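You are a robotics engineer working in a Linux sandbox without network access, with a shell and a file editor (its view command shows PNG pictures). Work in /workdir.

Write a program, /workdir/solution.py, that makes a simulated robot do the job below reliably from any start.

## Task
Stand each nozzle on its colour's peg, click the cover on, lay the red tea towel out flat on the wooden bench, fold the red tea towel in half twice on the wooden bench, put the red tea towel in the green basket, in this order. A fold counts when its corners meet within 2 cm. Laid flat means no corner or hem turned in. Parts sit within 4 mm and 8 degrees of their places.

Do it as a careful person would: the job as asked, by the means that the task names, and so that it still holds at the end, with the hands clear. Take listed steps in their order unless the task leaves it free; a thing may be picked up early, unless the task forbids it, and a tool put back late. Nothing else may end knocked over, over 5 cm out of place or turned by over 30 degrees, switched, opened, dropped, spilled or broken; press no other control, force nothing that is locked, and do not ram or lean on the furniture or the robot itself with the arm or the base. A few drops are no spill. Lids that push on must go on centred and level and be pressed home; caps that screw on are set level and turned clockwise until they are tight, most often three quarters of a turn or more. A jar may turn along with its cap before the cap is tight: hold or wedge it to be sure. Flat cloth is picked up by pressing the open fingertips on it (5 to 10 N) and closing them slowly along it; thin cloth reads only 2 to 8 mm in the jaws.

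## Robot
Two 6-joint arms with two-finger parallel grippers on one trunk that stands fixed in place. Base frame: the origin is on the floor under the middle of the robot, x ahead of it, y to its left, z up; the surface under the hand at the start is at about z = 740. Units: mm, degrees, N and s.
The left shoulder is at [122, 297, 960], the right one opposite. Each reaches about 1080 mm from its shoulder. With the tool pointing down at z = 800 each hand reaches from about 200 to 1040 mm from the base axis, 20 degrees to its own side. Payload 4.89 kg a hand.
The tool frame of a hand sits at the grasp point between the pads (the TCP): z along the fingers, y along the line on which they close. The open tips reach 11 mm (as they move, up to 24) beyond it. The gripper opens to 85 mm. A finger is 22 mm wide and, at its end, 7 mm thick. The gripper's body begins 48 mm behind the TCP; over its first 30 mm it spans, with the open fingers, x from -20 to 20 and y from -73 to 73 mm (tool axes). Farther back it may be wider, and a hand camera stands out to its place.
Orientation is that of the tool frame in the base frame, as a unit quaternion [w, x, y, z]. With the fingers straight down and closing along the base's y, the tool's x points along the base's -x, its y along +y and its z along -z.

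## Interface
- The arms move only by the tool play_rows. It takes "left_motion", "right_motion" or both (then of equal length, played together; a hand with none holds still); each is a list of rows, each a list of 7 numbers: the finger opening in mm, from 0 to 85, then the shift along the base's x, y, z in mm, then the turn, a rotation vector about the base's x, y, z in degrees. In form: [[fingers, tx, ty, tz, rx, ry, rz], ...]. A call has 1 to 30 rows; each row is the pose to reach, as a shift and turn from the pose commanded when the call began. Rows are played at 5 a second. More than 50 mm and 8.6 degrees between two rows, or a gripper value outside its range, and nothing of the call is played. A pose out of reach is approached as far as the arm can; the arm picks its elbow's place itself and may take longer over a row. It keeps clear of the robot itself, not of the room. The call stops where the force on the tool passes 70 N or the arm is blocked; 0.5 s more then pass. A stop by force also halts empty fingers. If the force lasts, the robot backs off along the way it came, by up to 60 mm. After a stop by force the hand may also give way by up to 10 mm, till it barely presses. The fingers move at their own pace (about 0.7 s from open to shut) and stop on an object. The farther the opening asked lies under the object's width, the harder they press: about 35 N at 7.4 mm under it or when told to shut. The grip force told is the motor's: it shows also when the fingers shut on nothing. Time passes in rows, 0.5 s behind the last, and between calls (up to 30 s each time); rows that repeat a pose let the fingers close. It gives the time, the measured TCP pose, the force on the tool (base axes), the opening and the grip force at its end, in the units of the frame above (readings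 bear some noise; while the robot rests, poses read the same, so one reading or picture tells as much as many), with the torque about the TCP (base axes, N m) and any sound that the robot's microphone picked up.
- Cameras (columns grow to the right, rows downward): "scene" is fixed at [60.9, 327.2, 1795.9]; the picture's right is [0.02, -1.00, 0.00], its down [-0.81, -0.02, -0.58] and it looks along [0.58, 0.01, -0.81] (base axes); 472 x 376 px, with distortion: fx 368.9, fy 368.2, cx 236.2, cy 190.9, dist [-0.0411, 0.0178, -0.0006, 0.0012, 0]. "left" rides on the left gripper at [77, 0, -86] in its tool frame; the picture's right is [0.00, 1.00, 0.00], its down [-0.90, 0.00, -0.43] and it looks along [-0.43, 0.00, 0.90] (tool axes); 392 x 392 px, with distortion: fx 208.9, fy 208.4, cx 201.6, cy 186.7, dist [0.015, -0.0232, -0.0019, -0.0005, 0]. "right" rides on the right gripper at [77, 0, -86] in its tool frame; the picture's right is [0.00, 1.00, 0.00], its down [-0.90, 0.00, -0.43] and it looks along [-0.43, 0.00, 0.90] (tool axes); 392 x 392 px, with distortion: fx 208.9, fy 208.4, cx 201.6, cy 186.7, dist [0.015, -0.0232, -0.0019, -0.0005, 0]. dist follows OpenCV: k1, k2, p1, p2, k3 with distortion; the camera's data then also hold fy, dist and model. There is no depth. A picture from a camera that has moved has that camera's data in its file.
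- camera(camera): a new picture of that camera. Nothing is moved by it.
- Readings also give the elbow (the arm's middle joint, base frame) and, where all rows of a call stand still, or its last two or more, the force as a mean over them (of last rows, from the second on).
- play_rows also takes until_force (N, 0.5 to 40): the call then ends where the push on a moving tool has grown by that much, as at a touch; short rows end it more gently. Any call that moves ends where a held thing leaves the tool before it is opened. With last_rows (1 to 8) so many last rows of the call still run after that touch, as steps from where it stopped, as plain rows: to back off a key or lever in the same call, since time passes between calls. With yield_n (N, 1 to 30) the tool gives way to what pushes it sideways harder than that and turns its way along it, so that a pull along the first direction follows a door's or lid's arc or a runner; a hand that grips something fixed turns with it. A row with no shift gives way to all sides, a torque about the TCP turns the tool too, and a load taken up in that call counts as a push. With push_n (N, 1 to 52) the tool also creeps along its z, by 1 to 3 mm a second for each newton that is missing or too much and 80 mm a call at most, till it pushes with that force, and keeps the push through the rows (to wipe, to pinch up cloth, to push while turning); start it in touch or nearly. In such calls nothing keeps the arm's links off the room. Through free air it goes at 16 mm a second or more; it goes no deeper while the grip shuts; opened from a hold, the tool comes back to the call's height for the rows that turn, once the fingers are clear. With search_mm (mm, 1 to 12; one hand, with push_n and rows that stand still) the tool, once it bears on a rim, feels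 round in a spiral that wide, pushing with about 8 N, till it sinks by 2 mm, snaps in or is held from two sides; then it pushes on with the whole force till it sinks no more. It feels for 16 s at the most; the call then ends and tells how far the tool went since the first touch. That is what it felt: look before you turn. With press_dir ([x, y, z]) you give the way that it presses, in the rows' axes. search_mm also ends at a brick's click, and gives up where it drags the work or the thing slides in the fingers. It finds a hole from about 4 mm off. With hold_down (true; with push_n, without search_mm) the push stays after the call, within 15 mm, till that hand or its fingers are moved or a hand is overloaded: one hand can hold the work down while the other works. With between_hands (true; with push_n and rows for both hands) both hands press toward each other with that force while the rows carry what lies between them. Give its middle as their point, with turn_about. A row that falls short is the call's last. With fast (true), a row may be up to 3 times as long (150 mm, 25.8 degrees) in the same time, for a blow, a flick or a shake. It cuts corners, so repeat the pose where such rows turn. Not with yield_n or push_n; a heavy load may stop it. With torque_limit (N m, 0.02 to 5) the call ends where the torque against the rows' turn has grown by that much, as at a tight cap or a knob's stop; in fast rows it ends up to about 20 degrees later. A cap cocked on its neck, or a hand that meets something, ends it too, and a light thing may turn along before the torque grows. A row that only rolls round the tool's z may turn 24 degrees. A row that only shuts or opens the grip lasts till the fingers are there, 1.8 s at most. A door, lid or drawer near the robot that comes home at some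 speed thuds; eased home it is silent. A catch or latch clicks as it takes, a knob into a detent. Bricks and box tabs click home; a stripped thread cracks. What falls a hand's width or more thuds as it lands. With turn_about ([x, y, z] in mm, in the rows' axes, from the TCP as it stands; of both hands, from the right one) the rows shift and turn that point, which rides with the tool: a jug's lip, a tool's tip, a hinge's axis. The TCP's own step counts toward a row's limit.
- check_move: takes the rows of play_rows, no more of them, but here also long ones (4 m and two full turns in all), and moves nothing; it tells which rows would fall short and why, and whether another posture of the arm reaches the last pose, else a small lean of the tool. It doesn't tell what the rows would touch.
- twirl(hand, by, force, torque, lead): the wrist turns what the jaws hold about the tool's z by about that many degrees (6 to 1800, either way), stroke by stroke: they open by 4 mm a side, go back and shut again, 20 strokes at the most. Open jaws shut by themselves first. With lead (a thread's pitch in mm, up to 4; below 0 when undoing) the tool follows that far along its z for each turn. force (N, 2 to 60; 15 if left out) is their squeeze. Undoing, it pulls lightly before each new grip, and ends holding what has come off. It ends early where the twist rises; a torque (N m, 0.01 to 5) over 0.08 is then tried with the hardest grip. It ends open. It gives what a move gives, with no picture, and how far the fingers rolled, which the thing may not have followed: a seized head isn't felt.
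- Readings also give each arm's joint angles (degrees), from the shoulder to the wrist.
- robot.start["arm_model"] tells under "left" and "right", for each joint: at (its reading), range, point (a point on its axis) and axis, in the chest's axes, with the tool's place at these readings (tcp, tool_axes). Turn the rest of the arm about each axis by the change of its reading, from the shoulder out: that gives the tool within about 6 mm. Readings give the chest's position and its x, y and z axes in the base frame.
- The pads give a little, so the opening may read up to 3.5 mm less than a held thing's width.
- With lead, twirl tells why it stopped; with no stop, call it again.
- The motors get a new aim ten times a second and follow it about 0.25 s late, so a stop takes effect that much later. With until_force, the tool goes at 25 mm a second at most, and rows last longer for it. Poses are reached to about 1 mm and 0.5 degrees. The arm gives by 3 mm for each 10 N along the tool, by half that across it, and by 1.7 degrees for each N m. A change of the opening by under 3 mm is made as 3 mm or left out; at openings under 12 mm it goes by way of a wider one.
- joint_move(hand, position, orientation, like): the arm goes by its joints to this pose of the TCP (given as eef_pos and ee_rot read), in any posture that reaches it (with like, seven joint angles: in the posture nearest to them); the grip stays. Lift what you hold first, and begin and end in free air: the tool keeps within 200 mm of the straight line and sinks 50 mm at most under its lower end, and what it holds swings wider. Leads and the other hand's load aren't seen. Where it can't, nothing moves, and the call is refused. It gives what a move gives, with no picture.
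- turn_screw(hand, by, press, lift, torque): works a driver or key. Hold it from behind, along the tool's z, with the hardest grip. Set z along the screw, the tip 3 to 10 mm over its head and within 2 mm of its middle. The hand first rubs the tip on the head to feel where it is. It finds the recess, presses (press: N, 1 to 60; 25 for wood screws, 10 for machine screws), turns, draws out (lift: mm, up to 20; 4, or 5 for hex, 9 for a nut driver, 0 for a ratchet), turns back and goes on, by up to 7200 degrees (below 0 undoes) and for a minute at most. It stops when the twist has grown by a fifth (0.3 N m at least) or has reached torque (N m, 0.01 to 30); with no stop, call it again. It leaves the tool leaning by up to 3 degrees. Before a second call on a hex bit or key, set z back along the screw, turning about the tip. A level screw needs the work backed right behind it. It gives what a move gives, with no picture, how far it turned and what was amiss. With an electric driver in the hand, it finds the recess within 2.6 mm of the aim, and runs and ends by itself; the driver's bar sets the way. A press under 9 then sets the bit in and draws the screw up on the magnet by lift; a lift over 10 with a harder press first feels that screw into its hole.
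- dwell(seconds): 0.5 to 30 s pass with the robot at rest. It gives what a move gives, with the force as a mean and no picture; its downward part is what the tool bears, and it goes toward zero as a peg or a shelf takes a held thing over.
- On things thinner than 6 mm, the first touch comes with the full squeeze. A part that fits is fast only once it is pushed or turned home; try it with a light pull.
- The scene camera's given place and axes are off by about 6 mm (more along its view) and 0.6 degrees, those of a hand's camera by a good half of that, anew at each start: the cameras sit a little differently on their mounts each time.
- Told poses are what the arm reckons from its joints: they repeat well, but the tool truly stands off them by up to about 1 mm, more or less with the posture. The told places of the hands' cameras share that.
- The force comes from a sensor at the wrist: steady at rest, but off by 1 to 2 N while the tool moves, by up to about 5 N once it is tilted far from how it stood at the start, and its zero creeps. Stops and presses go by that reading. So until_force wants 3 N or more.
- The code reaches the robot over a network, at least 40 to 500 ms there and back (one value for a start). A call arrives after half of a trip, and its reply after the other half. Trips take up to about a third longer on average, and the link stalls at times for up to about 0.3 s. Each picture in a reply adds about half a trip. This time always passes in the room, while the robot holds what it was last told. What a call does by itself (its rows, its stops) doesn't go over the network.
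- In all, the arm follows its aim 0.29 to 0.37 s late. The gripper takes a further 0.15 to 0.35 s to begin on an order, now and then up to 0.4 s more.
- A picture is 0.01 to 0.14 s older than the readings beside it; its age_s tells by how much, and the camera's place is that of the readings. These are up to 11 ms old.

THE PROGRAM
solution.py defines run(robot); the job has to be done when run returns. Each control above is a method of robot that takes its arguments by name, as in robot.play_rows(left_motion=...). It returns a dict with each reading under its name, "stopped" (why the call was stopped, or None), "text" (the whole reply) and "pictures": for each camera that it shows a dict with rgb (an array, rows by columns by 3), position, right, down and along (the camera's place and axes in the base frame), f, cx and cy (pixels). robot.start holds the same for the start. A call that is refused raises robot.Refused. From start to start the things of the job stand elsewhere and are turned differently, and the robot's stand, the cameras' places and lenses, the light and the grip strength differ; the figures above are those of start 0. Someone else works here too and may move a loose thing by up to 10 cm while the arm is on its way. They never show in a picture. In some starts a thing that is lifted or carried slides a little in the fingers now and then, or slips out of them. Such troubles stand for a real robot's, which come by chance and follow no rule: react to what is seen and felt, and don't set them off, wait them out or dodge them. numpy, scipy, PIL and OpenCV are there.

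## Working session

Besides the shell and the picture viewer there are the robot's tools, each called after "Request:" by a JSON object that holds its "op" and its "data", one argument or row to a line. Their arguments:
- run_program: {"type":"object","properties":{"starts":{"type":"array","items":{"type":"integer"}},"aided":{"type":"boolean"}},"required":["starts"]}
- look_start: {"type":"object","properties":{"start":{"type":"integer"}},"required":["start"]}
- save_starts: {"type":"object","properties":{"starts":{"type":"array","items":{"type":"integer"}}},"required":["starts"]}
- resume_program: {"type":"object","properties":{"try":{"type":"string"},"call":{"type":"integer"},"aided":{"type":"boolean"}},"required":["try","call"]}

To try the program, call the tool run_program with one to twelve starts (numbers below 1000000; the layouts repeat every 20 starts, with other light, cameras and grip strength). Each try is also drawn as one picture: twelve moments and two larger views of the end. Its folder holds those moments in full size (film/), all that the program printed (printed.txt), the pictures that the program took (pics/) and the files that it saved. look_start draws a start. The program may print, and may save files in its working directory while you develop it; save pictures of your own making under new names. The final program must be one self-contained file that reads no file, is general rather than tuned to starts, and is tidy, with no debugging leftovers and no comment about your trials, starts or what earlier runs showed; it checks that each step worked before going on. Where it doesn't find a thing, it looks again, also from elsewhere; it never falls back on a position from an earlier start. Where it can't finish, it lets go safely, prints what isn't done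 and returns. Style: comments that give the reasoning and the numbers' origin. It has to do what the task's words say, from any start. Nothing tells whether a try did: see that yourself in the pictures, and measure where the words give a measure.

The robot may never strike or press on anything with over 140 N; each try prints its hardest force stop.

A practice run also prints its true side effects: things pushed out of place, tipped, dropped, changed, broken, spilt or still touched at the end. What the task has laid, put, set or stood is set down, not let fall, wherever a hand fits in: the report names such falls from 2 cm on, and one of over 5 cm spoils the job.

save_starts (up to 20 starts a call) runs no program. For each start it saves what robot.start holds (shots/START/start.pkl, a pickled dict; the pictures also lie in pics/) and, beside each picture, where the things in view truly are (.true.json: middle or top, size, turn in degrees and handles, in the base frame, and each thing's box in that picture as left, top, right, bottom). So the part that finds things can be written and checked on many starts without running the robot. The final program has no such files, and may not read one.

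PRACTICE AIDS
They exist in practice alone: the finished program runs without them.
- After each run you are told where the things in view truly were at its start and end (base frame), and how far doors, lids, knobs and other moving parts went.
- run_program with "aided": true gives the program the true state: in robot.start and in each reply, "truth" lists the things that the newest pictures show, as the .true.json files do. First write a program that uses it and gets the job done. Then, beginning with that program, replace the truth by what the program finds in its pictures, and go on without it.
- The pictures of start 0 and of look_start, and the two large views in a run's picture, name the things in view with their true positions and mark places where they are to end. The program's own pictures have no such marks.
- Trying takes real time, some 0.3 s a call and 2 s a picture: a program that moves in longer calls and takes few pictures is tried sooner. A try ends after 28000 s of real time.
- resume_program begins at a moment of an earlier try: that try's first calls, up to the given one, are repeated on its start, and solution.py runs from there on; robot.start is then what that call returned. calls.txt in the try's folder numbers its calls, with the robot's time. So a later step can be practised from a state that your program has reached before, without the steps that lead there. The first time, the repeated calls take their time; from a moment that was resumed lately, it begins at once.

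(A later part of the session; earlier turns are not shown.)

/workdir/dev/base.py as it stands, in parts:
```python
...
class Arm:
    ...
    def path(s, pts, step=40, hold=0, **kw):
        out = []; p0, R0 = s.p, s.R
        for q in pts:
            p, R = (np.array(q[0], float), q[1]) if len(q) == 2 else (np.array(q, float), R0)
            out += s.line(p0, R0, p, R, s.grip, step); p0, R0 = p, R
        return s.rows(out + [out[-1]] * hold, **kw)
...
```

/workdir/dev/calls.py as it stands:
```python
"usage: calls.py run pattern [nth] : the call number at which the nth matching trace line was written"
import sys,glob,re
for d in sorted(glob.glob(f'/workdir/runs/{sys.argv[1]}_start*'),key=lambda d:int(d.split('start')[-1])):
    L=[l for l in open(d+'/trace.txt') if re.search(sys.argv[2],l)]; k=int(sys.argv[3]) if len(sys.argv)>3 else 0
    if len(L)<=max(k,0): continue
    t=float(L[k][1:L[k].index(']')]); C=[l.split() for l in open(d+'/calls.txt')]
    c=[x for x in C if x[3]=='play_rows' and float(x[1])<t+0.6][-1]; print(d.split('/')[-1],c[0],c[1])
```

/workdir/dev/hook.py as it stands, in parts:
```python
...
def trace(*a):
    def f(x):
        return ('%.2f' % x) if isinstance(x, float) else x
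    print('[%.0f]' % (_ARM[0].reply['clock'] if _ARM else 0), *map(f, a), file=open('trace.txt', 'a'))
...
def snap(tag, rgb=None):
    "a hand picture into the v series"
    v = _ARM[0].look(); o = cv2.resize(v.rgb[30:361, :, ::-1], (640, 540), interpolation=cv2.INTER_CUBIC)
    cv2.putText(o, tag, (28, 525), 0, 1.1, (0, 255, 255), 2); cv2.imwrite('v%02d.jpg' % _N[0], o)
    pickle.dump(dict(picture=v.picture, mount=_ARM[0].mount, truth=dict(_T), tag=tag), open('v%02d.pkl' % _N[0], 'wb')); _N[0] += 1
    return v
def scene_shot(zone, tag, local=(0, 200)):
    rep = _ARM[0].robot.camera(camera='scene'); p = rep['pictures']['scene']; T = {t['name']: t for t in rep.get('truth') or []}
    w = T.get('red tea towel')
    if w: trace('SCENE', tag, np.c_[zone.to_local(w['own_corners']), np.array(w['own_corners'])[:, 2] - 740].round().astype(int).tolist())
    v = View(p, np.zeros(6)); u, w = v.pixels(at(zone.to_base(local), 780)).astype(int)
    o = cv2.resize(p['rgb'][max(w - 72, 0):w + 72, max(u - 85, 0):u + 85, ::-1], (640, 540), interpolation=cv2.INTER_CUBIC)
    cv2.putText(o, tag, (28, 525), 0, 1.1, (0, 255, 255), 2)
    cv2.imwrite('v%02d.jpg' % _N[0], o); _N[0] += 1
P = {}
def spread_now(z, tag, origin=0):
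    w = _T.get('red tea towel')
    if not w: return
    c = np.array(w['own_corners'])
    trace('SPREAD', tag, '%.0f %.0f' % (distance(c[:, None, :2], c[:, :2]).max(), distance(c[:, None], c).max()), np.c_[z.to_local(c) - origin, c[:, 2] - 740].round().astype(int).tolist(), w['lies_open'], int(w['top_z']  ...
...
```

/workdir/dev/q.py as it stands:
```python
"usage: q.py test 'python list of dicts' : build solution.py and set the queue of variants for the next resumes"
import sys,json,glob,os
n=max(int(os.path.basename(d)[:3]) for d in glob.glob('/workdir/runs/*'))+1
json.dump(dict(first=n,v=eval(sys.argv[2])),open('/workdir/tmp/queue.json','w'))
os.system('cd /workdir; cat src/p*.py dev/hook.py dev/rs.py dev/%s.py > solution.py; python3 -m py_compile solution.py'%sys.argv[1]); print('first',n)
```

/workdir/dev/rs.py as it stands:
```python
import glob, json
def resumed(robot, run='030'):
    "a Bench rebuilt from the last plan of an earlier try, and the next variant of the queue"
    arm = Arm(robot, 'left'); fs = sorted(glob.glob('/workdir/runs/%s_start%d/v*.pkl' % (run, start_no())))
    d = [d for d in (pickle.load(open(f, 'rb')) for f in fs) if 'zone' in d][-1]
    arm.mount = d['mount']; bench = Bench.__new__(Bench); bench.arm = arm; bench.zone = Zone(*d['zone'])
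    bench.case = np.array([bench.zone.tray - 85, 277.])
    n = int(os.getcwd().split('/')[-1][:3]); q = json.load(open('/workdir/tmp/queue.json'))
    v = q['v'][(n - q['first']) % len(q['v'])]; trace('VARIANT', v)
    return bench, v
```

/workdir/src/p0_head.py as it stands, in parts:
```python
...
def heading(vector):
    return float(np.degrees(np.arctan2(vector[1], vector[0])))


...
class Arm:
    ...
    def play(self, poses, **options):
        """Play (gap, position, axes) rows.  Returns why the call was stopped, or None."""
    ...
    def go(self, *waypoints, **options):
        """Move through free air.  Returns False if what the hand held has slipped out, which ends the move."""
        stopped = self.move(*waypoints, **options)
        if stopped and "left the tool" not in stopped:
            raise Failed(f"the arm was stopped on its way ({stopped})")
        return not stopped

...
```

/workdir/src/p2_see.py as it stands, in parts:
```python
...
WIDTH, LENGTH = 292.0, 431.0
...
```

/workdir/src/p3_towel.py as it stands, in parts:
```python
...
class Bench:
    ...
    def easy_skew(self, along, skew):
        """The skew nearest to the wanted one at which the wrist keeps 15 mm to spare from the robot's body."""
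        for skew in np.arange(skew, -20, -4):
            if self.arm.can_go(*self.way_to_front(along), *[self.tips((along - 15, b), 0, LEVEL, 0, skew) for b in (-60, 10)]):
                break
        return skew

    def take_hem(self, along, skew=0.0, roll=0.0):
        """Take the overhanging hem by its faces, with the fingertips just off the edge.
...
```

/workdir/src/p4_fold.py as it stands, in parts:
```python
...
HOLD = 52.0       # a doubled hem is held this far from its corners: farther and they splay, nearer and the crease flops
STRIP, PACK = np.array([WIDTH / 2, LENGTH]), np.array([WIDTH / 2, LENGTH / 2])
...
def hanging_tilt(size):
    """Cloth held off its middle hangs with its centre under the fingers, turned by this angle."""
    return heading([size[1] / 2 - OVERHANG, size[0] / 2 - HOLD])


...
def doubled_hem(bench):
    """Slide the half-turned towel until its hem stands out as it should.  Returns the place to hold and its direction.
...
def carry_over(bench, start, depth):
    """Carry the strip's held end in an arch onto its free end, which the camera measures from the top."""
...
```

View /workdir/tmp/a.png

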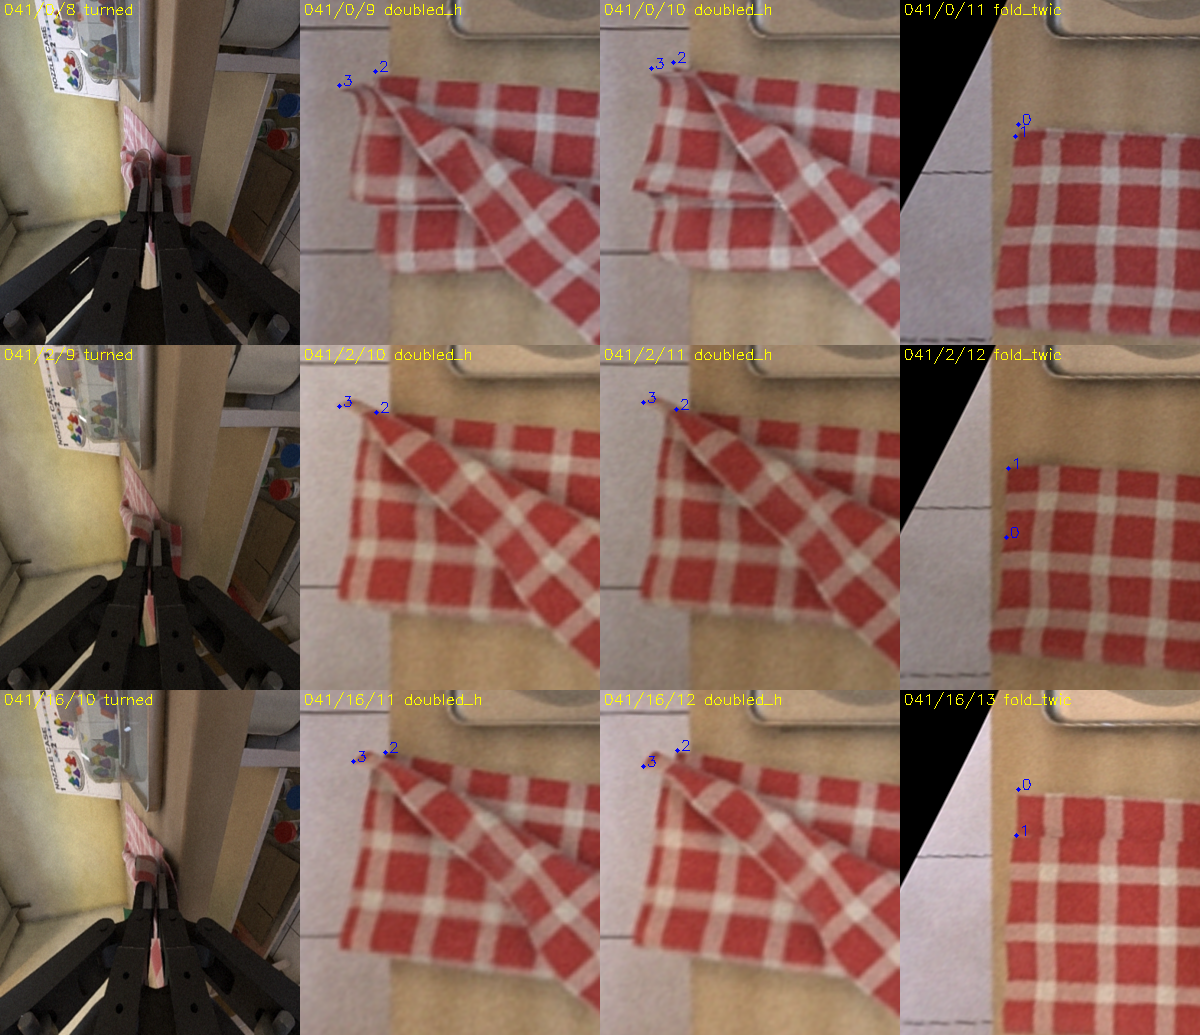

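```bash
cd /workdir; python3 dev/calls.py 041 cone -1; cat > dev/g3.py <<'E'
def rel(bench, tag):
    "true corners from the fingertips, in the zone's axes"
    arm = bench.arm; T = {t['name']: t for c in ('scene', 'left') for t in arm.robot.camera(camera=c).get('truth') or []}
    w = T.get('red tea towel'); tip = arm.position + 24 * arm.axes[:, 2]
    if w:
        c = np.array(w['own_corners']) - tip; trace('REL', tag, np.c_[c[:, :2] @ bench.zone.axes.T, c[:, 2]].round().astype(int).tolist())

def hang_and_draw_in(bench, start, skew, askew, end):
    tips, lane, tilt, arm = bench.tips, end[0], hanging_tilt(STRIP), bench.arm
    side, yaw, pitch = P.get('side', lane), P.get('yaw', 0), P.get('pitch', 90)
    lift = [tips(start + [0, 8], 30, 35, 0, skew), tips(start + [P.get('s1', 0), 33], 100, pitch, yaw, askew)]
    lift += [tips((side, 60), 280, pitch, yaw, askew - tilt), tips((side, 40), LENGTH + 24, pitch, yaw, askew - tilt)]
    arm.go(*lift[:3], step=25); rel(bench, 'half')
    arm.go(*lift[3:], tips((lane, -50), LENGTH + 24, 90, 0, askew - tilt), step=25, rest=3); rel(bench, 'hang')
    if P.get('shake'):
        rows = [(0, *tips((lane, -50 + db), LENGTH + 24 + dz, 90, dy, askew - tilt)) for db, dz, dy in P['shake']]
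        arm.play(rows + [(0, *tips((lane, -50), LENGTH + 24, 90, 0, askew - tilt))] * 8, fast=True); rel(bench, 'shaken')
    scene_shot(bench.zone, 'hang', (lane + 100, -50))
    draw = [tips((lane, inward), 40, 90, 0, askew - tilt) for inward in (-50, 20)]
    draw += [tips((lane, inward), height, 90, tilt) for inward, height in [(100, 30), (end[1] - 30, 30), (end[1], 12)]]
    held = bench.arm.go(*draw, step=20, rest=5); rel(bench, 'drawn')
    return held

def run(robot):
    global HOLD
    bench, v = resumed(robot, '041'); P.update(v); HOLD = P.get('hold', HOLD)
    hold, inward = doubled_hem(bench)
    along, square = hold[0] - hold[1] * inward[0], 90 - heading(inward)
    skew = bench.easy_skew(along, square)
    start = bench.take_hem(along, skew); rel(bench, 'held'); snap('held')
    depth = start[1] - hold[1]
    end = np.array([bench.zone.tray + 125, LENGTH - depth + 5])
    hang_and_draw_in(bench, start, skew, skew - square, end)
    carry_over(bench, end, depth)
    towel = bench.towel(); spread_now(bench.zone, 'folded'); trace('pack', towel.length, towel.width)
E
python3 dev/q.py g3 "[{}, dict(side=80,s1=60), dict(shake=[(0,0,25),(0,0,25),(0,0,0),(0,0,-25),(0,0,-25),(0,0,0),(0,0,25),(0,0,25),(0,0,0),(0,0,-25),(0,0,-25)]), dict(hold=40)]"
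```

```text
041_start0 78 185.0
041_start2 85 193.4
041_start5 91 197.0
041_start9 78 175.4
041_start11 117 273.9
041_start13 78 184.8
041_start16 88 188.8
first 42
```

Request:
{"op": "resume_program", "data": {
  "try": "041_start2",
  "call": 85,
  "aided": true
}}

```text
start 2: the program ran to its end; ended at 255 s after 28 calls; force stops 0; side effects: towel basket was pushed out of place; picture: runs/042_start2/film.png
truly, at the start (base frame, mm): red piping nozzle middle [477.0, 339.0, 766.0], turned -135.0 degrees; orange piping nozzle middle [368.0, 363.0, 766.0], turned -135.0 degrees; yellow piping nozzle middle [544.0, 272.0, 766.0], turned -135.0 degrees; green piping nozzle middle [410.0, 406.0, 766.0], turned -135.0 degrees; blue piping nozzle middle [502.0, 229.0, 766.0], turned -135.0 degrees; purple piping nozzle middle [435.0, 296.0, 766.0], turned -135.0 degrees; case cover middle [504.0, 476.0, 784.0], turned -135.0 degrees; red tea towel middle [741.0, 601.0, 759.0], its own corners [[838.0, 602.0, 741.0], [822.0, 529.0, 741.0], [622.0, 643.0, 741.0], [749.0, 747.0, 741.0]], 26% lying open; wooden bench top [890.0, 468.0, 740.0], turned -135.0 degrees; towel basket top [915.0, 792.0, 744.0], turned -145.0 degrees; nozzle tray middle [511.0, 373.0, 746.0], turned -135.0 degrees; nozzle case middle [614.0, 366.0, 765.0], turned -135.0 degrees; nozzle leaflet middle [868.0, 74.0, 873.0], turned -138.0 degrees
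truly, at the end (base frame, mm): red piping nozzle middle [477.0, 339.0, 766.0], turned -135.0 degrees; orange piping nozzle middle [368.0, 363.0, 766.0], turned -135.0 degrees; yellow piping nozzle middle [544.0, 272.0, 766.0], turned -135.0 degrees; green piping nozzle middle [410.0, 406.0, 766.0], turned -135.0 degrees; blue piping nozzle middle [502.0, 229.0, 766.0], turned -135.0 degrees; purple piping nozzle middle [435.0, 296.0, 766.0], turned -135.0 degrees; case cover middle [504.0, 476.0, 784.0], turned -135.0 degrees; red tea towel middle [639.0, 623.0, 746.0], its own corners [[545.0, 667.0, 741.0], [529.0, 644.0, 751.0], [520.0, 647.0, 752.0], [574.0, 676.0, 766.0]], 23% lying open; wooden bench top [890.0, 468.0, 740.0], turned -135.0 degrees; towel basket top [951.0, 828.0, 744.0], turned -145.0 degrees; nozzle case middle [614.0, 366.0, 765.0], turned -135.0 degrees
```

Request:
{"op": "resume_program", "data": {
  "try": "041_start2",
  "call": 85,
  "aided": true
}}

```text
start 2: the program ran to its end; ended at 258 s after 28 calls; force stops 0; side effects: towel basket was pushed out of place; picture: runs/043_start2/film.png
truly, at the start (base frame, mm): red piping nozzle middle [477.0, 339.0, 766.0], turned -135.0 degrees; orange piping nozzle middle [368.0, 363.0, 766.0], turned -135.0 degrees; yellow piping nozzle middle [544.0, 272.0, 766.0], turned -135.0 degrees; green piping nozzle middle [410.0, 406.0, 766.0], turned -135.0 degrees; blue piping nozzle middle [502.0, 229.0, 766.0], turned -135.0 degrees; purple piping nozzle middle [435.0, 296.0, 766.0], turned -135.0 degrees; case cover middle [504.0, 476.0, 784.0], turned -135.0 degrees; red tea towel middle [741.0, 601.0, 759.0], its own corners [[838.0, 602.0, 741.0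], [822.0, 529.0, 741.0], [622.0, 643.0, 741.0], [749.0, 747.0, 741.0]], 26% lying open; wooden bench top [890.0, 468.0, 740.0], turned -135.0 degrees; towel basket top [915.0, 792.0, 744.0], turned -145.0 degrees; nozzle tray middle [511.0, 373.0, 746.0], turned -135.0 degrees; nozzle case middle [614.0, 366.0, 765.0], turned -135.0 degrees; nozzle leaflet middle [868.0, 74.0, 873.0], turned -138.0 degrees
truly, at the end (base frame, mm): red piping nozzle middle [477.0, 339.0, 766.0], turned -135.0 degrees; orange piping nozzle middle [368.0, 363.0, 766.0], turned -135.0 degrees; yellow piping nozzle middle [544.0, 272.0, 766.0], turned -135.0 degrees; green piping nozzle middle [410.0, 406.0, 766.0], turned -135.0 degrees; blue piping nozzle middle [502.0, 229.0, 766.0], turned -135.0 degrees; purple piping nozzle middle [435.0, 296.0, 766.0], turned -135.0 degrees; case cover middle [504.0, 476.0, 784.0], turned -135.0 degrees; red tea towel middle [640.0, 621.0, 746.0], its own corners [[513.0, 625.0, 742.0], [534.0, 661.0, 743.0], [535.0, 623.0, 743.0], [588.0, 640.0, 766.0]], 28% lying open; wooden bench top [890.0, 468.0, 740.0], turned -135.0 degrees; towel basket top [951.0, 828.0, 744.0], turned -145.0 degrees; nozzle case middle [614.0, 366.0, 765.0], turned -135.0 degrees
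```

Request:
{"op": "resume_program", "data": {
  "try": "041_start2",
  "call": 85,
  "aided": true
}}

```text
start 2: the program ran to its end; ended at 261 s after 31 calls; force stops 0; side effects: towel basket was pushed out of place; picture: runs/044_start2/film.png
truly, at the start (base frame, mm): red piping nozzle middle [477.0, 339.0, 766.0], turned -135.0 degrees; orange piping nozzle middle [368.0, 363.0, 766.0], turned -135.0 degrees; yellow piping nozzle middle [544.0, 272.0, 766.0], turned -135.0 degrees; green piping nozzle middle [410.0, 406.0, 766.0], turned -135.0 degrees; blue piping nozzle middle [502.0, 229.0, 766.0], turned -135.0 degrees; purple piping nozzle middle [435.0, 296.0, 766.0], turned -135.0 degrees; case cover middle [504.0, 476.0, 784.0], turned -135.0 degrees; red tea towel middle [741.0, 601.0, 759.0], its own corners [[838.0, 602.0, 741.0], [822.0, 529.0, 741.0], [622.0, 643.0, 741.0], [749.0, 747.0, 741.0]], 26% lying open; wooden bench top [890.0, 468.0, 740.0], turned -135.0 degrees; towel basket top [915.0, 792.0, 744.0], turned -145.0 degrees; nozzle tray middle [511.0, 373.0, 746.0], turned -135.0 degrees; nozzle case middle [614.0, 366.0, 765.0], turned -135.0 degrees; nozzle leaflet middle [868.0, 74.0, 873.0], turned -138.0 degrees
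truly, at the end (base frame, mm): red piping nozzle middle [477.0, 339.0, 766.0], turned -135.0 degrees; orange piping nozzle middle [368.0, 363.0, 766.0], turned -135.0 degrees; yellow piping nozzle middle [544.0, 272.0, 766.0], turned -135.0 degrees; green piping nozzle middle [410.0, 406.0, 766.0], turned -135.0 degrees; blue piping nozzle middle [502.0, 229.0, 766.0], turned -135.0 degrees; purple piping nozzle middle [435.0, 296.0, 766.0], turned -135.0 degrees; case cover middle [504.0, 476.0, 784.0], turned -135.0 degrees; red tea towel middle [635.0, 620.0, 746.0], its own corners [[557.0, 682.0, 741.0], [525.0, 636.0, 742.0], [507.0, 642.0, 741.0], [550.0, 679.0, 757.0]], 24% lying open; wooden bench top [890.0, 468.0, 740.0], turned -135.0 degrees; towel basket top [951.0, 828.0, 744.0], turned -145.0 degrees; nozzle case middle [614.0, 366.0, 765.0], turned -135.0 degrees
```

Request:
{"op": "resume_program", "data": {
  "try": "041_start2",
  "call": 85,
  "aided": true
}}

```text
start 2: the program ran to its end; ended at 260 s after 28 calls; force stops 0; side effects: towel basket was pushed out of place; picture: runs/045_start2/film.png
truly, at the start (base frame, mm): red piping nozzle middle [477.0, 339.0, 766.0], turned -135.0 degrees; orange piping nozzle middle [368.0, 363.0, 766.0], turned -135.0 degrees; yellow piping nozzle middle [544.0, 272.0, 766.0], turned -135.0 degrees; green piping nozzle middle [410.0, 406.0, 766.0], turned -135.0 degrees; blue piping nozzle middle [502.0, 229.0, 766.0], turned -135.0 degrees; purple piping nozzle middle [435.0, 296.0, 766.0], turned -135.0 degrees; case cover middle [504.0, 476.0, 784.0], turned -135.0 degrees; red tea towel middle [741.0, 601.0, 759.0], its own corners [[838.0, 602.0, 741.0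], [822.0, 529.0, 741.0], [622.0, 643.0, 741.0], [749.0, 747.0, 741.0]], 26% lying open; wooden bench top [890.0, 468.0, 740.0], turned -135.0 degrees; towel basket top [915.0, 792.0, 744.0], turned -145.0 degrees; nozzle tray middle [511.0, 373.0, 746.0], turned -135.0 degrees; nozzle case middle [614.0, 366.0, 765.0], turned -135.0 degrees; nozzle leaflet middle [868.0, 74.0, 873.0], turned -138.0 degrees
truly, at the end (base frame, mm): red piping nozzle middle [477.0, 339.0, 766.0], turned -135.0 degrees; orange piping nozzle middle [368.0, 363.0, 766.0], turned -135.0 degrees; yellow piping nozzle middle [544.0, 272.0, 766.0], turned -135.0 degrees; green piping nozzle middle [410.0, 406.0, 766.0], turned -135.0 degrees; blue piping nozzle middle [502.0, 229.0, 766.0], turned -135.0 degrees; purple piping nozzle middle [435.0, 296.0, 766.0], turned -135.0 degrees; case cover middle [504.0, 476.0, 784.0], turned -135.0 degrees; red tea towel middle [641.0, 617.0, 748.0], its own corners [[543.0, 653.0, 741.0], [530.0, 649.0, 745.0], [526.0, 638.0, 747.0], [515.0, 614.0, 753.0]], 25% lying open; wooden bench top [890.0, 468.0, 740.0], turned -135.0 degrees; towel basket top [951.0, 828.0, 744.0], turned -145.0 degrees; nozzle case middle [614.0, 366.0, 765.0], turned -135.0 degrees
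```

```bash
cd /workdir; for r in 042 043 044 045; do grep -hE "VARIANT|REL|SPREAD|pack|free|hem" runs/${r}_start*/trace.txt | sed -e 's/^\[[0-9]*\] //' -e 's/, /,/g' | cut -c1-140; done
```

```text
VARIANT {}
hem -114.16 3.10 [-2.4 -2.4  2.9]
REL held [[255,276,2],[6,422,1],[-54,-8,-1],[-55,-16,21]]
REL half [[172,156,-277],[-109,204,-278],[-51,4,20],[-3,31,33]]
REL hang [[-89,25,-416],[-64,-9,-418],[-50,7,18],[23,22,-5]]
REL drawn [[-48,-409,-11],[-77,-402,3],[-46,17,13],[14,9,-11]]
free end [-131.7    0. ] [ 4.3 57.1] 135.68 14.34
SPREAD folded 61 63 [[-99,14,1],[-126,19,11],[-131,10,12],[-72,28,26]] 0.23 37
pack 229.44 138.81
VARIANT {'side': 80,'s1': 60}
hem -114.23 2.90 [-3.4 -2.8  3.2]
REL held [[255,277,1],[5,425,0],[-54,-6,-2],[-54,-15,21]]
REL half [[77,209,-278],[-190,113,-279],[-52,3,15],[-24,45,26]]
REL hang [[-101,1,-414],[-63,5,-419],[-52,-2,16],[6,29,-17]]
REL drawn [[-100,-402,-10],[-60,-410,-10],[-50,14,10],[0,-20,-11]]
free end [-151.    0.] [ 4.5 57.1] 158.58 15.59
SPREAD folded 76 80 [[-151,21,2],[-111,10,3],[-137,38,3],[-88,63,26]] 0.28 42
pack 231.55 164.18
VARIANT {'shake': [[0,0,25],[0,0,25],[0,0,0],[0,0,-25],[0,0,-25],[0,0,0],[0,0,25],[0,0,25],[0,0,0],[0,0,-25],[0,0,-25]]}
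hem -114.23 3.10 [-2.5 -3.2  2.3]
REL held [[255,276,2],[5,422,1],[-54,-9,-1],[-55,-18,21]]
REL half [[171,155,-277],[-109,202,-278],[-50,5,21],[-3,32,33]]
REL hang [[-87,23,-416],[-61,-12,-418],[-51,4,18],[22,26,-4]]
REL shaken [[-76,37,-417],[-61,-1,-418],[-51,5,18],[25,19,-5]]
REL drawn [[-29,-412,-12],[-83,-401,-8],[-47,18,14],[17,18,-7]]
free end [-138.3    0. ] [ 4.8 57.1] 129.94 17.29
SPREAD folded 64 64 [[-80,12,1],[-135,21,2],[-143,4,1],[-87,9,17]] 0.24 33
pack 234.49 140.42
VARIANT {'hold': 40}
hem -126.31 3.10 [-2.5 -2.9  4.5]
REL held [[268,275,1],[18,422,0],[-41,-10,0],[-42,-18,20]]
REL half [[172,165,-276],[-110,208,-278],[-38,-5,20],[-13,17,31]]
REL hang [[-79,43,-414],[-66,0,-417],[-38,-4,18],[-6,35,14]]
REL drawn [[-61,-403,-11],[-72,-408,-6],[-35,14,11],[1,7,-11]]
free end [-133.8    0. ] [ 7.8 56.8] 128.71 17.58
SPREAD folded 48 49 [[-110,22,1],[-122,16,5],[-133,21,7],[-158,30,13]] 0.25 32
pack 223.92 159.13
```

```bash
cd /workdir; python3 - <<'E'
p='dev/g3.py'; s=open(p).read()
a=s.index("    side, yaw, pitch"); b=s.index("    arm.go(*lift[:3]")
s=s[:a]+'''    side, yaw, pitch, sk = P.get('side', lane), P.get('yaw', 0), P.get('pitch', (35, 90, 90, 90)), P.get('sk', -tilt)
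    lift = [tips(start + [0, 8], 30, pitch[0], 0, skew), tips(start + [P.get('s1', 0), 33], 100, pitch[1], yaw, askew)]
    lift += [tips((side, 60), 280, pitch[2], yaw, askew + sk), tips((side, 40), LENGTH + 24, pitch[3], yaw, askew + sk)]
'''+s[b:]
s=s.replace("    arm.go(*lift[3:], tips","    arm.go(*lift[3:], step=25); rel(bench, 'top')\n    arm.go(tips")
s=s.replace("    scene_shot(bench.zone, 'hang'","""    if P.get('wipe'):
        arm.go(*[tips((lane + da, b), h, 90, 0, askew - tilt) for da, b, h in [(-30, -50, 30), (-30, 20, 25), (130, 20, 25), (130, -50, 40), (0, -50, 60)]], step=20, rest=5); rel(bench, 'wiped')
    scene_shot(bench.zone, 'hang'""")
s=s.replace("draw = [tips((lane, inward), 40","draw = [tips((lane, inward), 40")
open(p,'w').write(s)
E
python3 dev/q.py g3 "[dict(pitch=(15,15,35,60)), dict(pitch=(15,10,10,25)), dict(pitch=(15,15,25,50),sk=20), dict(wipe=1)]"
cat > dev/vr.sh <<'E'
cd /workdir; for r in "$@"; do grep -hE "VARIANT|REL|SPREAD|pack|free|SHORT" runs/${r}_start*/trace.txt | sed -e 's/^\[[0-9]*\] //' -e 's/, /,/g' | grep -v "REL held" | cut -c1-140; done
E
```

```text
first 46
```

Request:
{"op": "resume_program", "data": {
  "try": "041_start2",
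  "call": 85,
  "aided": true
}}

```text
start 2: the program ran to its end; ended at 258 s after 31 calls; force stops 0; side effects: towel basket was pushed out of place; picture: runs/046_start2/film.png
truly, at the start (base frame, mm): red piping nozzle middle [477.0, 339.0, 766.0], turned -135.0 degrees; orange piping nozzle middle [368.0, 363.0, 766.0], turned -135.0 degrees; yellow piping nozzle middle [544.0, 272.0, 766.0], turned -135.0 degrees; green piping nozzle middle [410.0, 406.0, 766.0], turned -135.0 degrees; blue piping nozzle middle [502.0, 229.0, 766.0], turned -135.0 degrees; purple piping nozzle middle [435.0, 296.0, 766.0], turned -135.0 degrees; case cover middle [504.0, 476.0, 784.0], turned -135.0 degrees; red tea towel middle [741.0, 601.0, 759.0], its own corners [[838.0, 602.0, 741.0], [822.0, 529.0, 741.0], [622.0, 643.0, 741.0], [749.0, 747.0, 741.0]], 26% lying open; wooden bench top [890.0, 468.0, 740.0], turned -135.0 degrees; towel basket top [915.0, 792.0, 744.0], turned -145.0 degrees; nozzle tray middle [511.0, 373.0, 746.0], turned -135.0 degrees; nozzle case middle [614.0, 366.0, 765.0], turned -135.0 degrees; nozzle leaflet middle [868.0, 74.0, 873.0], turned -138.0 degrees
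truly, at the end (base frame, mm): red piping nozzle middle [477.0, 339.0, 766.0], turned -135.0 degrees; orange piping nozzle middle [368.0, 363.0, 766.0], turned -135.0 degrees; yellow piping nozzle middle [544.0, 272.0, 766.0], turned -135.0 degrees; green piping nozzle middle [410.0, 406.0, 766.0], turned -135.0 degrees; blue piping nozzle middle [502.0, 229.0, 766.0], turned -135.0 degrees; purple piping nozzle middle [435.0, 296.0, 766.0], turned -135.0 degrees; case cover middle [504.0, 476.0, 784.0], turned -135.0 degrees; red tea towel middle [639.0, 620.0, 745.0], its own corners [[514.0, 627.0, 743.0], [535.0, 653.0, 742.0], [513.0, 639.0, 742.0], [584.0, 643.0, 747.0]], 28% lying open; wooden bench top [890.0, 468.0, 740.0], turned -135.0 degrees; towel basket top [951.0, 828.0, 744.0], turned -145.0 degrees; nozzle case middle [614.0, 366.0, 765.0], turned -135.0 degrees
```

Request:
{"op": "resume_program", "data": {
  "try": "041_start2",
  "call": 85,
  "aided": true
}}

```text
start 2: the program ran to its end; ended at 257 s after 31 calls; force stops 0; side effects: towel basket was pushed out of place; picture: runs/047_start2/film.png
truly, at the start (base frame, mm): red piping nozzle middle [477.0, 339.0, 766.0], turned -135.0 degrees; orange piping nozzle middle [368.0, 363.0, 766.0], turned -135.0 degrees; yellow piping nozzle middle [544.0, 272.0, 766.0], turned -135.0 degrees; green piping nozzle middle [410.0, 406.0, 766.0], turned -135.0 degrees; blue piping nozzle middle [502.0, 229.0, 766.0], turned -135.0 degrees; purple piping nozzle middle [435.0, 296.0, 766.0], turned -135.0 degrees; case cover middle [504.0, 476.0, 784.0], turned -135.0 degrees; red tea towel middle [741.0, 601.0, 759.0], its own corners [[838.0, 602.0, 741.0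], [822.0, 529.0, 741.0], [622.0, 643.0, 741.0], [749.0, 747.0, 741.0]], 26% lying open; wooden bench top [890.0, 468.0, 740.0], turned -135.0 degrees; towel basket top [915.0, 792.0, 744.0], turned -145.0 degrees; nozzle tray middle [511.0, 373.0, 746.0], turned -135.0 degrees; nozzle case middle [614.0, 366.0, 765.0], turned -135.0 degrees; nozzle leaflet middle [868.0, 74.0, 873.0], turned -138.0 degrees
truly, at the end (base frame, mm): red piping nozzle middle [477.0, 339.0, 766.0], turned -135.0 degrees; orange piping nozzle middle [368.0, 363.0, 766.0], turned -135.0 degrees; yellow piping nozzle middle [544.0, 272.0, 766.0], turned -135.0 degrees; green piping nozzle middle [410.0, 406.0, 766.0], turned -135.0 degrees; blue piping nozzle middle [502.0, 229.0, 766.0], turned -135.0 degrees; purple piping nozzle middle [435.0, 296.0, 766.0], turned -135.0 degrees; case cover middle [504.0, 476.0, 784.0], turned -135.0 degrees; red tea towel middle [640.0, 621.0, 745.0], its own corners [[515.0, 627.0, 743.0], [535.0, 655.0, 741.0], [516.0, 644.0, 741.0], [586.0, 639.0, 748.0]], 28% lying open; wooden bench top [890.0, 468.0, 740.0], turned -135.0 degrees; towel basket top [951.0, 828.0, 744.0], turned -145.0 degrees; nozzle case middle [614.0, 366.0, 765.0], turned -135.0 degrees
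```

Request:
{"op": "resume_program", "data": {
  "try": "041_start2",
  "call": 85,
  "aided": true
}}

```text
start 2: the program ran to its end; ended at 257 s after 31 calls; force stops 0; side effects: towel basket was pushed out of place; picture: runs/048_start2/film.png
truly, at the start (base frame, mm): red piping nozzle middle [477.0, 339.0, 766.0], turned -135.0 degrees; orange piping nozzle middle [368.0, 363.0, 766.0], turned -135.0 degrees; yellow piping nozzle middle [544.0, 272.0, 766.0], turned -135.0 degrees; green piping nozzle middle [410.0, 406.0, 766.0], turned -135.0 degrees; blue piping nozzle middle [502.0, 229.0, 766.0], turned -135.0 degrees; purple piping nozzle middle [435.0, 296.0, 766.0], turned -135.0 degrees; case cover middle [504.0, 476.0, 784.0], turned -135.0 degrees; red tea towel middle [741.0, 601.0, 759.0], its own corners [[838.0, 602.0, 741.0], [822.0, 529.0, 741.0], [622.0, 643.0, 741.0], [749.0, 747.0, 741.0]], 26% lying open; wooden bench top [890.0, 468.0, 740.0], turned -135.0 degrees; towel basket top [915.0, 792.0, 744.0], turned -145.0 degrees; nozzle tray middle [511.0, 373.0, 746.0], turned -135.0 degrees; nozzle case middle [614.0, 366.0, 765.0], turned -135.0 degrees; nozzle leaflet middle [868.0, 74.0, 873.0], turned -138.0 degrees
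truly, at the end (base frame, mm): red piping nozzle middle [477.0, 339.0, 766.0], turned -135.0 degrees; orange piping nozzle middle [368.0, 363.0, 766.0], turned -135.0 degrees; yellow piping nozzle middle [544.0, 272.0, 766.0], turned -135.0 degrees; green piping nozzle middle [410.0, 406.0, 766.0], turned -135.0 degrees; blue piping nozzle middle [502.0, 229.0, 766.0], turned -135.0 degrees; purple piping nozzle middle [435.0, 296.0, 766.0], turned -135.0 degrees; case cover middle [504.0, 476.0, 784.0], turned -135.0 degrees; red tea towel middle [639.0, 622.0, 745.0], its own corners [[514.0, 627.0, 742.0], [535.0, 655.0, 742.0], [512.0, 643.0, 742.0], [581.0, 646.0, 749.0]], 28% lying open; wooden bench top [890.0, 468.0, 740.0], turned -135.0 degrees; towel basket top [951.0, 828.0, 744.0], turned -145.0 degrees; nozzle case middle [614.0, 366.0, 765.0], turned -135.0 degrees
```

Request:
{"op": "resume_program", "data": {
  "try": "041_start2",
  "call": 85,
  "aided": true
}}

```text
start 2: the program ran to its end; ended at 266 s after 35 calls; force stops 0; side effects: towel basket was pushed out of place; picture: runs/049_start2/film.png
truly, at the start (base frame, mm): red piping nozzle middle [477.0, 339.0, 766.0], turned -135.0 degrees; orange piping nozzle middle [368.0, 363.0, 766.0], turned -135.0 degrees; yellow piping nozzle middle [544.0, 272.0, 766.0], turned -135.0 degrees; green piping nozzle middle [410.0, 406.0, 766.0], turned -135.0 degrees; blue piping nozzle middle [502.0, 229.0, 766.0], turned -135.0 degrees; purple piping nozzle middle [435.0, 296.0, 766.0], turned -135.0 degrees; case cover middle [504.0, 476.0, 784.0], turned -135.0 degrees; red tea towel middle [741.0, 601.0, 759.0], its own corners [[838.0, 602.0, 741.0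], [822.0, 529.0, 741.0], [622.0, 643.0, 741.0], [749.0, 747.0, 741.0]], 26% lying open; wooden bench top [890.0, 468.0, 740.0], turned -135.0 degrees; towel basket top [915.0, 792.0, 744.0], turned -145.0 degrees; nozzle tray middle [511.0, 373.0, 746.0], turned -135.0 degrees; nozzle case middle [614.0, 366.0, 765.0], turned -135.0 degrees; nozzle leaflet middle [868.0, 74.0, 873.0], turned -138.0 degrees
truly, at the end (base frame, mm): red piping nozzle middle [477.0, 339.0, 766.0], turned -135.0 degrees; orange piping nozzle middle [368.0, 363.0, 766.0], turned -135.0 degrees; yellow piping nozzle middle [544.0, 272.0, 766.0], turned -135.0 degrees; green piping nozzle middle [410.0, 406.0, 766.0], turned -135.0 degrees; blue piping nozzle middle [502.0, 229.0, 766.0], turned -135.0 degrees; purple piping nozzle middle [435.0, 296.0, 766.0], turned -135.0 degrees; case cover middle [504.0, 476.0, 784.0], turned -135.0 degrees; red tea towel middle [635.0, 623.0, 746.0], its own corners [[557.0, 683.0, 741.0], [527.0, 641.0, 743.0], [506.0, 644.0, 741.0], [558.0, 689.0, 766.0]], 24% lying open; wooden bench top [890.0, 468.0, 740.0], turned -135.0 degrees; towel basket top [951.0, 828.0, 744.0], turned -145.0 degrees; nozzle case middle [614.0, 366.0, 765.0], turned -135.0 degrees
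```

```bash
sh /workdir/dev/vr.sh 046 047 048 049
```

```text
VARIANT {'pitch': [15,15,35,60]}
REL half [[169,157,-278],[-109,208,-279],[-50,-18,11],[-30,-8,30]]
REL top [[-93,26,-411],[-70,7,-417],[-51,-12,16],[-5,24,-11]]
REL hang [[-90,-7,-416],[-74,-16,-416],[-51,3,19],[11,17,-18]]
REL drawn [[-99,-402,-10],[-65,-405,-8],[-49,14,16],[1,-14,-11]]
free end [-149.    0.] [ 4.2 57.1] 157.29 18.05
SPREAD folded 72 72 [[-149,20,3],[-116,17,2],[-141,11,2],[-88,58,7]] 0.28 34
pack 231.67 174.29
VARIANT {'pitch': [15,10,10,25]}
REL half [[172,162,-277],[-106,207,-279],[-49,-23,-3],[-38,-12,27]]
REL top [[-75,-20,-410],[-45,1,-421],[-50,-19,8],[-6,21,-17]]
REL hang [[-89,0,-417],[-70,-4,-417],[-52,-1,18],[4,11,-30]]
REL drawn [[-97,-402,-9],[-63,-406,-10],[-49,15,15],[-2,-18,-11]]
free end [-148.5    0. ] [ 4.5 57.1] 157.30 18.17
SPREAD folded 72 72 [[-148,21,3],[-114,15,1],[-136,9,1],[-90,63,8]] 0.28 41
pack 237.67 169.76
VARIANT {'pitch': [15,15,25,50],'sk': 20}
REL half [[181,153,-277],[-99,192,-279],[-54,1,-3],[-33,4,23]]
REL top [[-23,31,-420],[15,19,-420],[-55,1,-2],[-70,14,0]]
REL hang [[-95,-6,-416],[-71,-6,-417],[-51,-4,19],[1,35,-13]]
REL drawn [[-99,-402,-10],[-63,-407,-10],[-49,13,15],[-1,-16,-11]]
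free end [-149.6    0. ] [ 4.7 57.1] 157.66 17.68
SPREAD folded 70 70 [[-149,20,2],[-114,15,2],[-139,7,2],[-88,54,9]] 0.28 38
pack 236.91 168.83
VARIANT {'wipe': 1}
REL half [[171,154,-276],[-109,202,-278],[-51,4,20],[-5,35,32]]
REL top [[-63,57,-416],[-54,8,-419],[-51,4,18],[26,14,-1]]
REL hang [[-84,37,-415],[-68,-7,-417],[-50,5,19],[27,16,0]]
REL wiped [[-94,22,-414],[-66,6,-417],[-50,4,19],[26,19,-4]]
REL drawn [[-30,-412,-11],[-80,-402,-4],[-48,17,12],[17,18,-5]]
free end [-132.9    0. ] [ 4.1 57.2] 128.30 15.44
SPREAD folded 69 73 [[-79,11,1],[-130,19,3],[-143,2,1],[-74,7,26]] 0.24 33
pack 237.09 139.75
```

```bash
cd /workdir; cat > dev/pics.py <<'E'
"usage: pics.py scale run/start:first-last ... : rows of v pictures"
import sys,glob,cv2,numpy as np,os
sc=float(sys.argv[1]); rows=[]
for it in sys.argv[2:]:
    d,r=it.split(':'); run,st=d.split('/'); ims=[]
    idx=[i for part in r.split(',') for i in range(int(part.split('-')[0]),int(part.split('-')[-1])+1)]
    for i in idx:
        f=f'/workdir/runs/{run}_start{st}/v{i:02d}.jpg'
        if os.path.exists(f):
            im=cv2.resize(cv2.imread(f),(640,540)); cv2.putText(im,f'{d}/{i}',(5,34),0,1.2,(255,255,0),3); ims.append(cv2.resize(im,None,fx=sc,fy=sc,interpolation=cv2.INTER_AREA))
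    rows.append(ims)
h,w=rows[0][0].shape[:2]; M=np.zeros((h*len(rows),w*max(map(len,rows)),3),np.uint8)
for y,r in enumerate(rows):
    for x,i in enumerate(r): M[y*h:y*h+h,x*w:x*w+w]=i
cv2.imwrite('/workdir/tmp/a.png',M); print(M.shape)
E
python3 dev/pics.py 0.45 042/2:1-4 045/2:1-4 048/2:1-4
```

```text
(729, 1152, 3)
```

View /workdir/tmp/a.png

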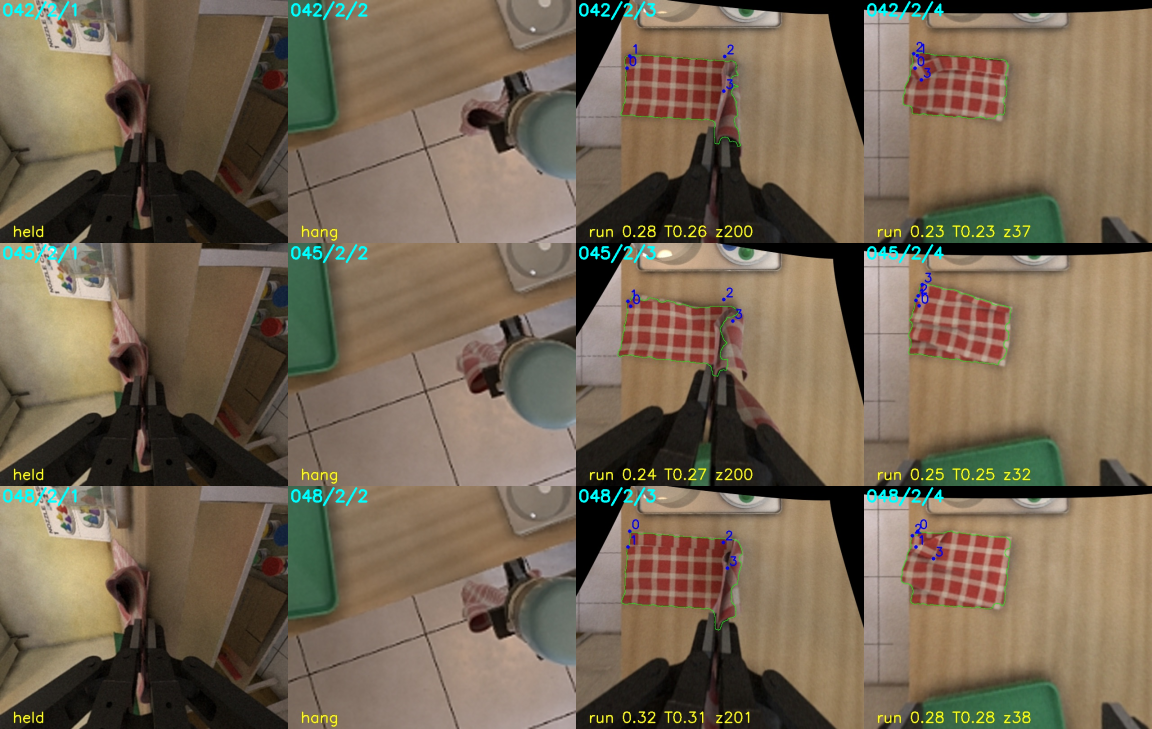

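```bash
cd /workdir; python3 dev/q.py g3 "[dict(pitch=(15,15,30,55),hold=40,sk=0), dict(pitch=(15,15,30,55),hold=32,sk=0)]*2"
```

```text
first 50
```

Request:
{"op": "resume_program", "data": {
  "try": "041_start2",
  "call": 85,
  "aided": true
}}

```text
start 2: the program ran to its end; ended at 257 s after 31 calls; force stops 0; side effects: towel basket was pushed out of place; picture: runs/050_start2/film.png
truly, at the start (base frame, mm): red piping nozzle middle [477.0, 339.0, 766.0], turned -135.0 degrees; orange piping nozzle middle [368.0, 363.0, 766.0], turned -135.0 degrees; yellow piping nozzle middle [544.0, 272.0, 766.0], turned -135.0 degrees; green piping nozzle middle [410.0, 406.0, 766.0], turned -135.0 degrees; blue piping nozzle middle [502.0, 229.0, 766.0], turned -135.0 degrees; purple piping nozzle middle [435.0, 296.0, 766.0], turned -135.0 degrees; case cover middle [504.0, 476.0, 784.0], turned -135.0 degrees; red tea towel middle [741.0, 601.0, 759.0], its own corners [[838.0, 602.0, 741.0], [822.0, 529.0, 741.0], [622.0, 643.0, 741.0], [749.0, 747.0, 741.0]], 26% lying open; wooden bench top [890.0, 468.0, 740.0], turned -135.0 degrees; towel basket top [915.0, 792.0, 744.0], turned -145.0 degrees; nozzle tray middle [511.0, 373.0, 746.0], turned -135.0 degrees; nozzle case middle [614.0, 366.0, 765.0], turned -135.0 degrees; nozzle leaflet middle [868.0, 74.0, 873.0], turned -138.0 degrees
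truly, at the end (base frame, mm): red piping nozzle middle [477.0, 339.0, 766.0], turned -135.0 degrees; orange piping nozzle middle [368.0, 363.0, 766.0], turned -135.0 degrees; yellow piping nozzle middle [544.0, 272.0, 766.0], turned -135.0 degrees; green piping nozzle middle [410.0, 406.0, 766.0], turned -135.0 degrees; blue piping nozzle middle [502.0, 229.0, 766.0], turned -135.0 degrees; purple piping nozzle middle [435.0, 296.0, 766.0], turned -135.0 degrees; case cover middle [504.0, 476.0, 784.0], turned -135.0 degrees; red tea towel middle [635.0, 617.0, 746.0], its own corners [[511.0, 614.0, 743.0], [529.0, 651.0, 742.0], [521.0, 638.0, 743.0], [504.0, 620.0, 746.0]], 27% lying open; wooden bench top [890.0, 468.0, 740.0], turned -135.0 degrees; towel basket top [951.0, 828.0, 744.0], turned -145.0 degrees; nozzle case middle [614.0, 366.0, 765.0], turned -135.0 degrees
```

Request:
{"op": "resume_program", "data": {
  "try": "041_start2",
  "call": 85,
  "aided": true
}}

```text
start 2: the program ran to its end; ended at 256 s after 31 calls; force stops 0; side effects: towel basket was pushed out of place; picture: runs/051_start2/film.png
truly, at the start (base frame, mm): red piping nozzle middle [477.0, 339.0, 766.0], turned -135.0 degrees; orange piping nozzle middle [368.0, 363.0, 766.0], turned -135.0 degrees; yellow piping nozzle middle [544.0, 272.0, 766.0], turned -135.0 degrees; green piping nozzle middle [410.0, 406.0, 766.0], turned -135.0 degrees; blue piping nozzle middle [502.0, 229.0, 766.0], turned -135.0 degrees; purple piping nozzle middle [435.0, 296.0, 766.0], turned -135.0 degrees; case cover middle [504.0, 476.0, 784.0], turned -135.0 degrees; red tea towel middle [741.0, 601.0, 759.0], its own corners [[838.0, 602.0, 741.0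], [822.0, 529.0, 741.0], [622.0, 643.0, 741.0], [749.0, 747.0, 741.0]], 26% lying open; wooden bench top [890.0, 468.0, 740.0], turned -135.0 degrees; towel basket top [915.0, 792.0, 744.0], turned -145.0 degrees; nozzle tray middle [511.0, 373.0, 746.0], turned -135.0 degrees; nozzle case middle [614.0, 366.0, 765.0], turned -135.0 degrees; nozzle leaflet middle [868.0, 74.0, 873.0], turned -138.0 degrees
truly, at the end (base frame, mm): red piping nozzle middle [477.0, 339.0, 766.0], turned -135.0 degrees; orange piping nozzle middle [368.0, 363.0, 766.0], turned -135.0 degrees; yellow piping nozzle middle [544.0, 272.0, 766.0], turned -135.0 degrees; green piping nozzle middle [410.0, 406.0, 766.0], turned -135.0 degrees; blue piping nozzle middle [502.0, 229.0, 766.0], turned -135.0 degrees; purple piping nozzle middle [435.0, 296.0, 766.0], turned -135.0 degrees; case cover middle [504.0, 476.0, 784.0], turned -135.0 degrees; red tea towel middle [638.0, 615.0, 746.0], its own corners [[514.0, 614.0, 741.0], [530.0, 651.0, 741.0], [527.0, 624.0, 743.0], [510.0, 611.0, 744.0]], 28% lying open; wooden bench top [890.0, 468.0, 740.0], turned -135.0 degrees; towel basket top [951.0, 828.0, 744.0], turned -145.0 degrees; nozzle case middle [614.0, 366.0, 765.0], turned -135.0 degrees
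```

Request:
{"op": "resume_program", "data": {
  "try": "041_start16",
  "call": 88,
  "aided": true
}}

```text
start 16: the program ran to its end; ended at 243 s after 31 calls; force stops 0; side effects: none; picture: runs/052_start16/film.png
truly, at the start (base frame, mm): red piping nozzle middle [548.0, 268.0, 766.0], turned -135.0 degrees; orange piping nozzle middle [438.0, 293.0, 766.0], turned -135.0 degrees; yellow piping nozzle middle [615.0, 201.0, 766.0], turned -135.0 degrees; green piping nozzle middle [481.0, 335.0, 766.0], turned -135.0 degrees; blue piping nozzle middle [573.0, 158.0, 766.0], turned -135.0 degrees; purple piping nozzle middle [506.0, 226.0, 766.0], turned -135.0 degrees; case cover middle [575.0, 405.0, 784.0], turned -135.0 degrees; red tea towel middle [812.0, 530.0, 759.0], its own corners [[909.0, 532.0, 741.0], [893.0, 458.0, 741.0], [693.0, 573.0, 741.0], [820.0, 677.0, 741.0]], 26% lying open; wooden bench top [960.0, 397.0, 740.0], turned -135.0 degrees; towel basket top [1008.0, 721.0, 744.0], turned -119.0 degrees; nozzle leaflet middle [919.0, 23.0, 873.0], turned -136.0 degrees; nozzle tray middle [582.0, 302.0, 746.0], turned -135.0 degrees
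truly, at the end (base frame, mm): red piping nozzle middle [548.0, 268.0, 766.0], turned -135.0 degrees; orange piping nozzle middle [438.0, 293.0, 766.0], turned -135.0 degrees; yellow piping nozzle middle [615.0, 201.0, 766.0], turned -135.0 degrees; green piping nozzle middle [481.0, 335.0, 766.0], turned -135.0 degrees; blue piping nozzle middle [573.0, 158.0, 766.0], turned -135.0 degrees; purple piping nozzle middle [506.0, 226.0, 766.0], turned -135.0 degrees; case cover middle [575.0, 405.0, 784.0], turned -135.0 degrees; red tea towel middle [709.0, 548.0, 748.0], its own corners [[583.0, 549.0, 741.0], [598.0, 581.0, 742.0], [609.0, 581.0, 745.0], [591.0, 560.0, 753.0]], 27% lying open; wooden bench top [960.0, 397.0, 740.0], turned -135.0 degrees; towel basket top [1037.0, 751.0, 744.0], turned -119.0 degrees; nozzle case middle [685.0, 295.0, 765.0], turned -135.0 degrees
```

```bash
cd /workdir; sh /workdir/dev/vr.sh 050 051 052; python3 dev/pics.py 0.45 050/2:1-4 051/2:1-4 052/16:1-4
```

```text
VARIANT {'pitch': [15,15,30,55],'hold': 40,'sk': 0}
REL half [[177,161,-276],[-103,208,-278],[-40,-14,3],[-26,-4,28]]
REL top [[-81,34,-413],[-43,11,-421],[-39,-13,9],[-59,-9,12]]
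REL hang [[-101,1,-414],[-79,-7,-416],[-39,-4,17],[-30,35,11]]
REL drawn [[-108,-395,-9],[-70,-408,-10],[-40,7,11],[-52,27,10]]
free end [-161.5    0. ] [ 7.5 56.8] 158.22 21.23
SPREAD folded 41 41 [[-160,27,3],[-121,14,2],[-136,17,3],[-161,18,6]] 0.27 36
pack 229.87 163.35
VARIANT {'pitch': [15,15,30,55],'hold': 32,'sk': 0}
REL half [[172,166,-277],[-107,214,-279],[-32,-13,4],[-14,-3,28]]
REL top [[-62,56,-412],[-56,18,-419],[-33,-8,11],[1,10,16]]
REL hang [[-94,6,-414],[-98,-7,-412],[-30,-5,20],[-35,24,19]]
REL drawn [[-107,-396,-9],[-70,-410,-11],[-32,8,13],[-45,24,11]]
free end [-161.    0.] [ 8.9 56.6] 157.63 28.05
SPREAD folded 45 45 [[-158,29,1],[-121,14,1],[-142,31,3],[-163,28,4]] 0.28 29
pack 224.93 171.33
VARIANT {'pitch': [15,15,30,55],'hold': 40,'sk': 0}
REL half [[176,154,-280],[-102,209,-280],[-44,-17,1],[-22,-7,25]]
REL top [[-64,63,-410],[-30,37,-421],[-44,-16,6],[-55,1,16]]
REL hang [[-101,8,-409],[-96,6,-412],[-41,-11,19],[-18,33,12]]
REL drawn [[-104,-399,-10],[-70,-411,-10],[-45,-1,13],[-49,25,3]]
free end [-153.8    0. ] [ 6.9 56.9] 155.86 17.15
SPREAD folded 41 41 [[-155,24,1],[-121,12,2],[-114,20,5],[-141,22,13]] 0.27 47
pack 228.96 161.00
(729, 1152, 3)
```

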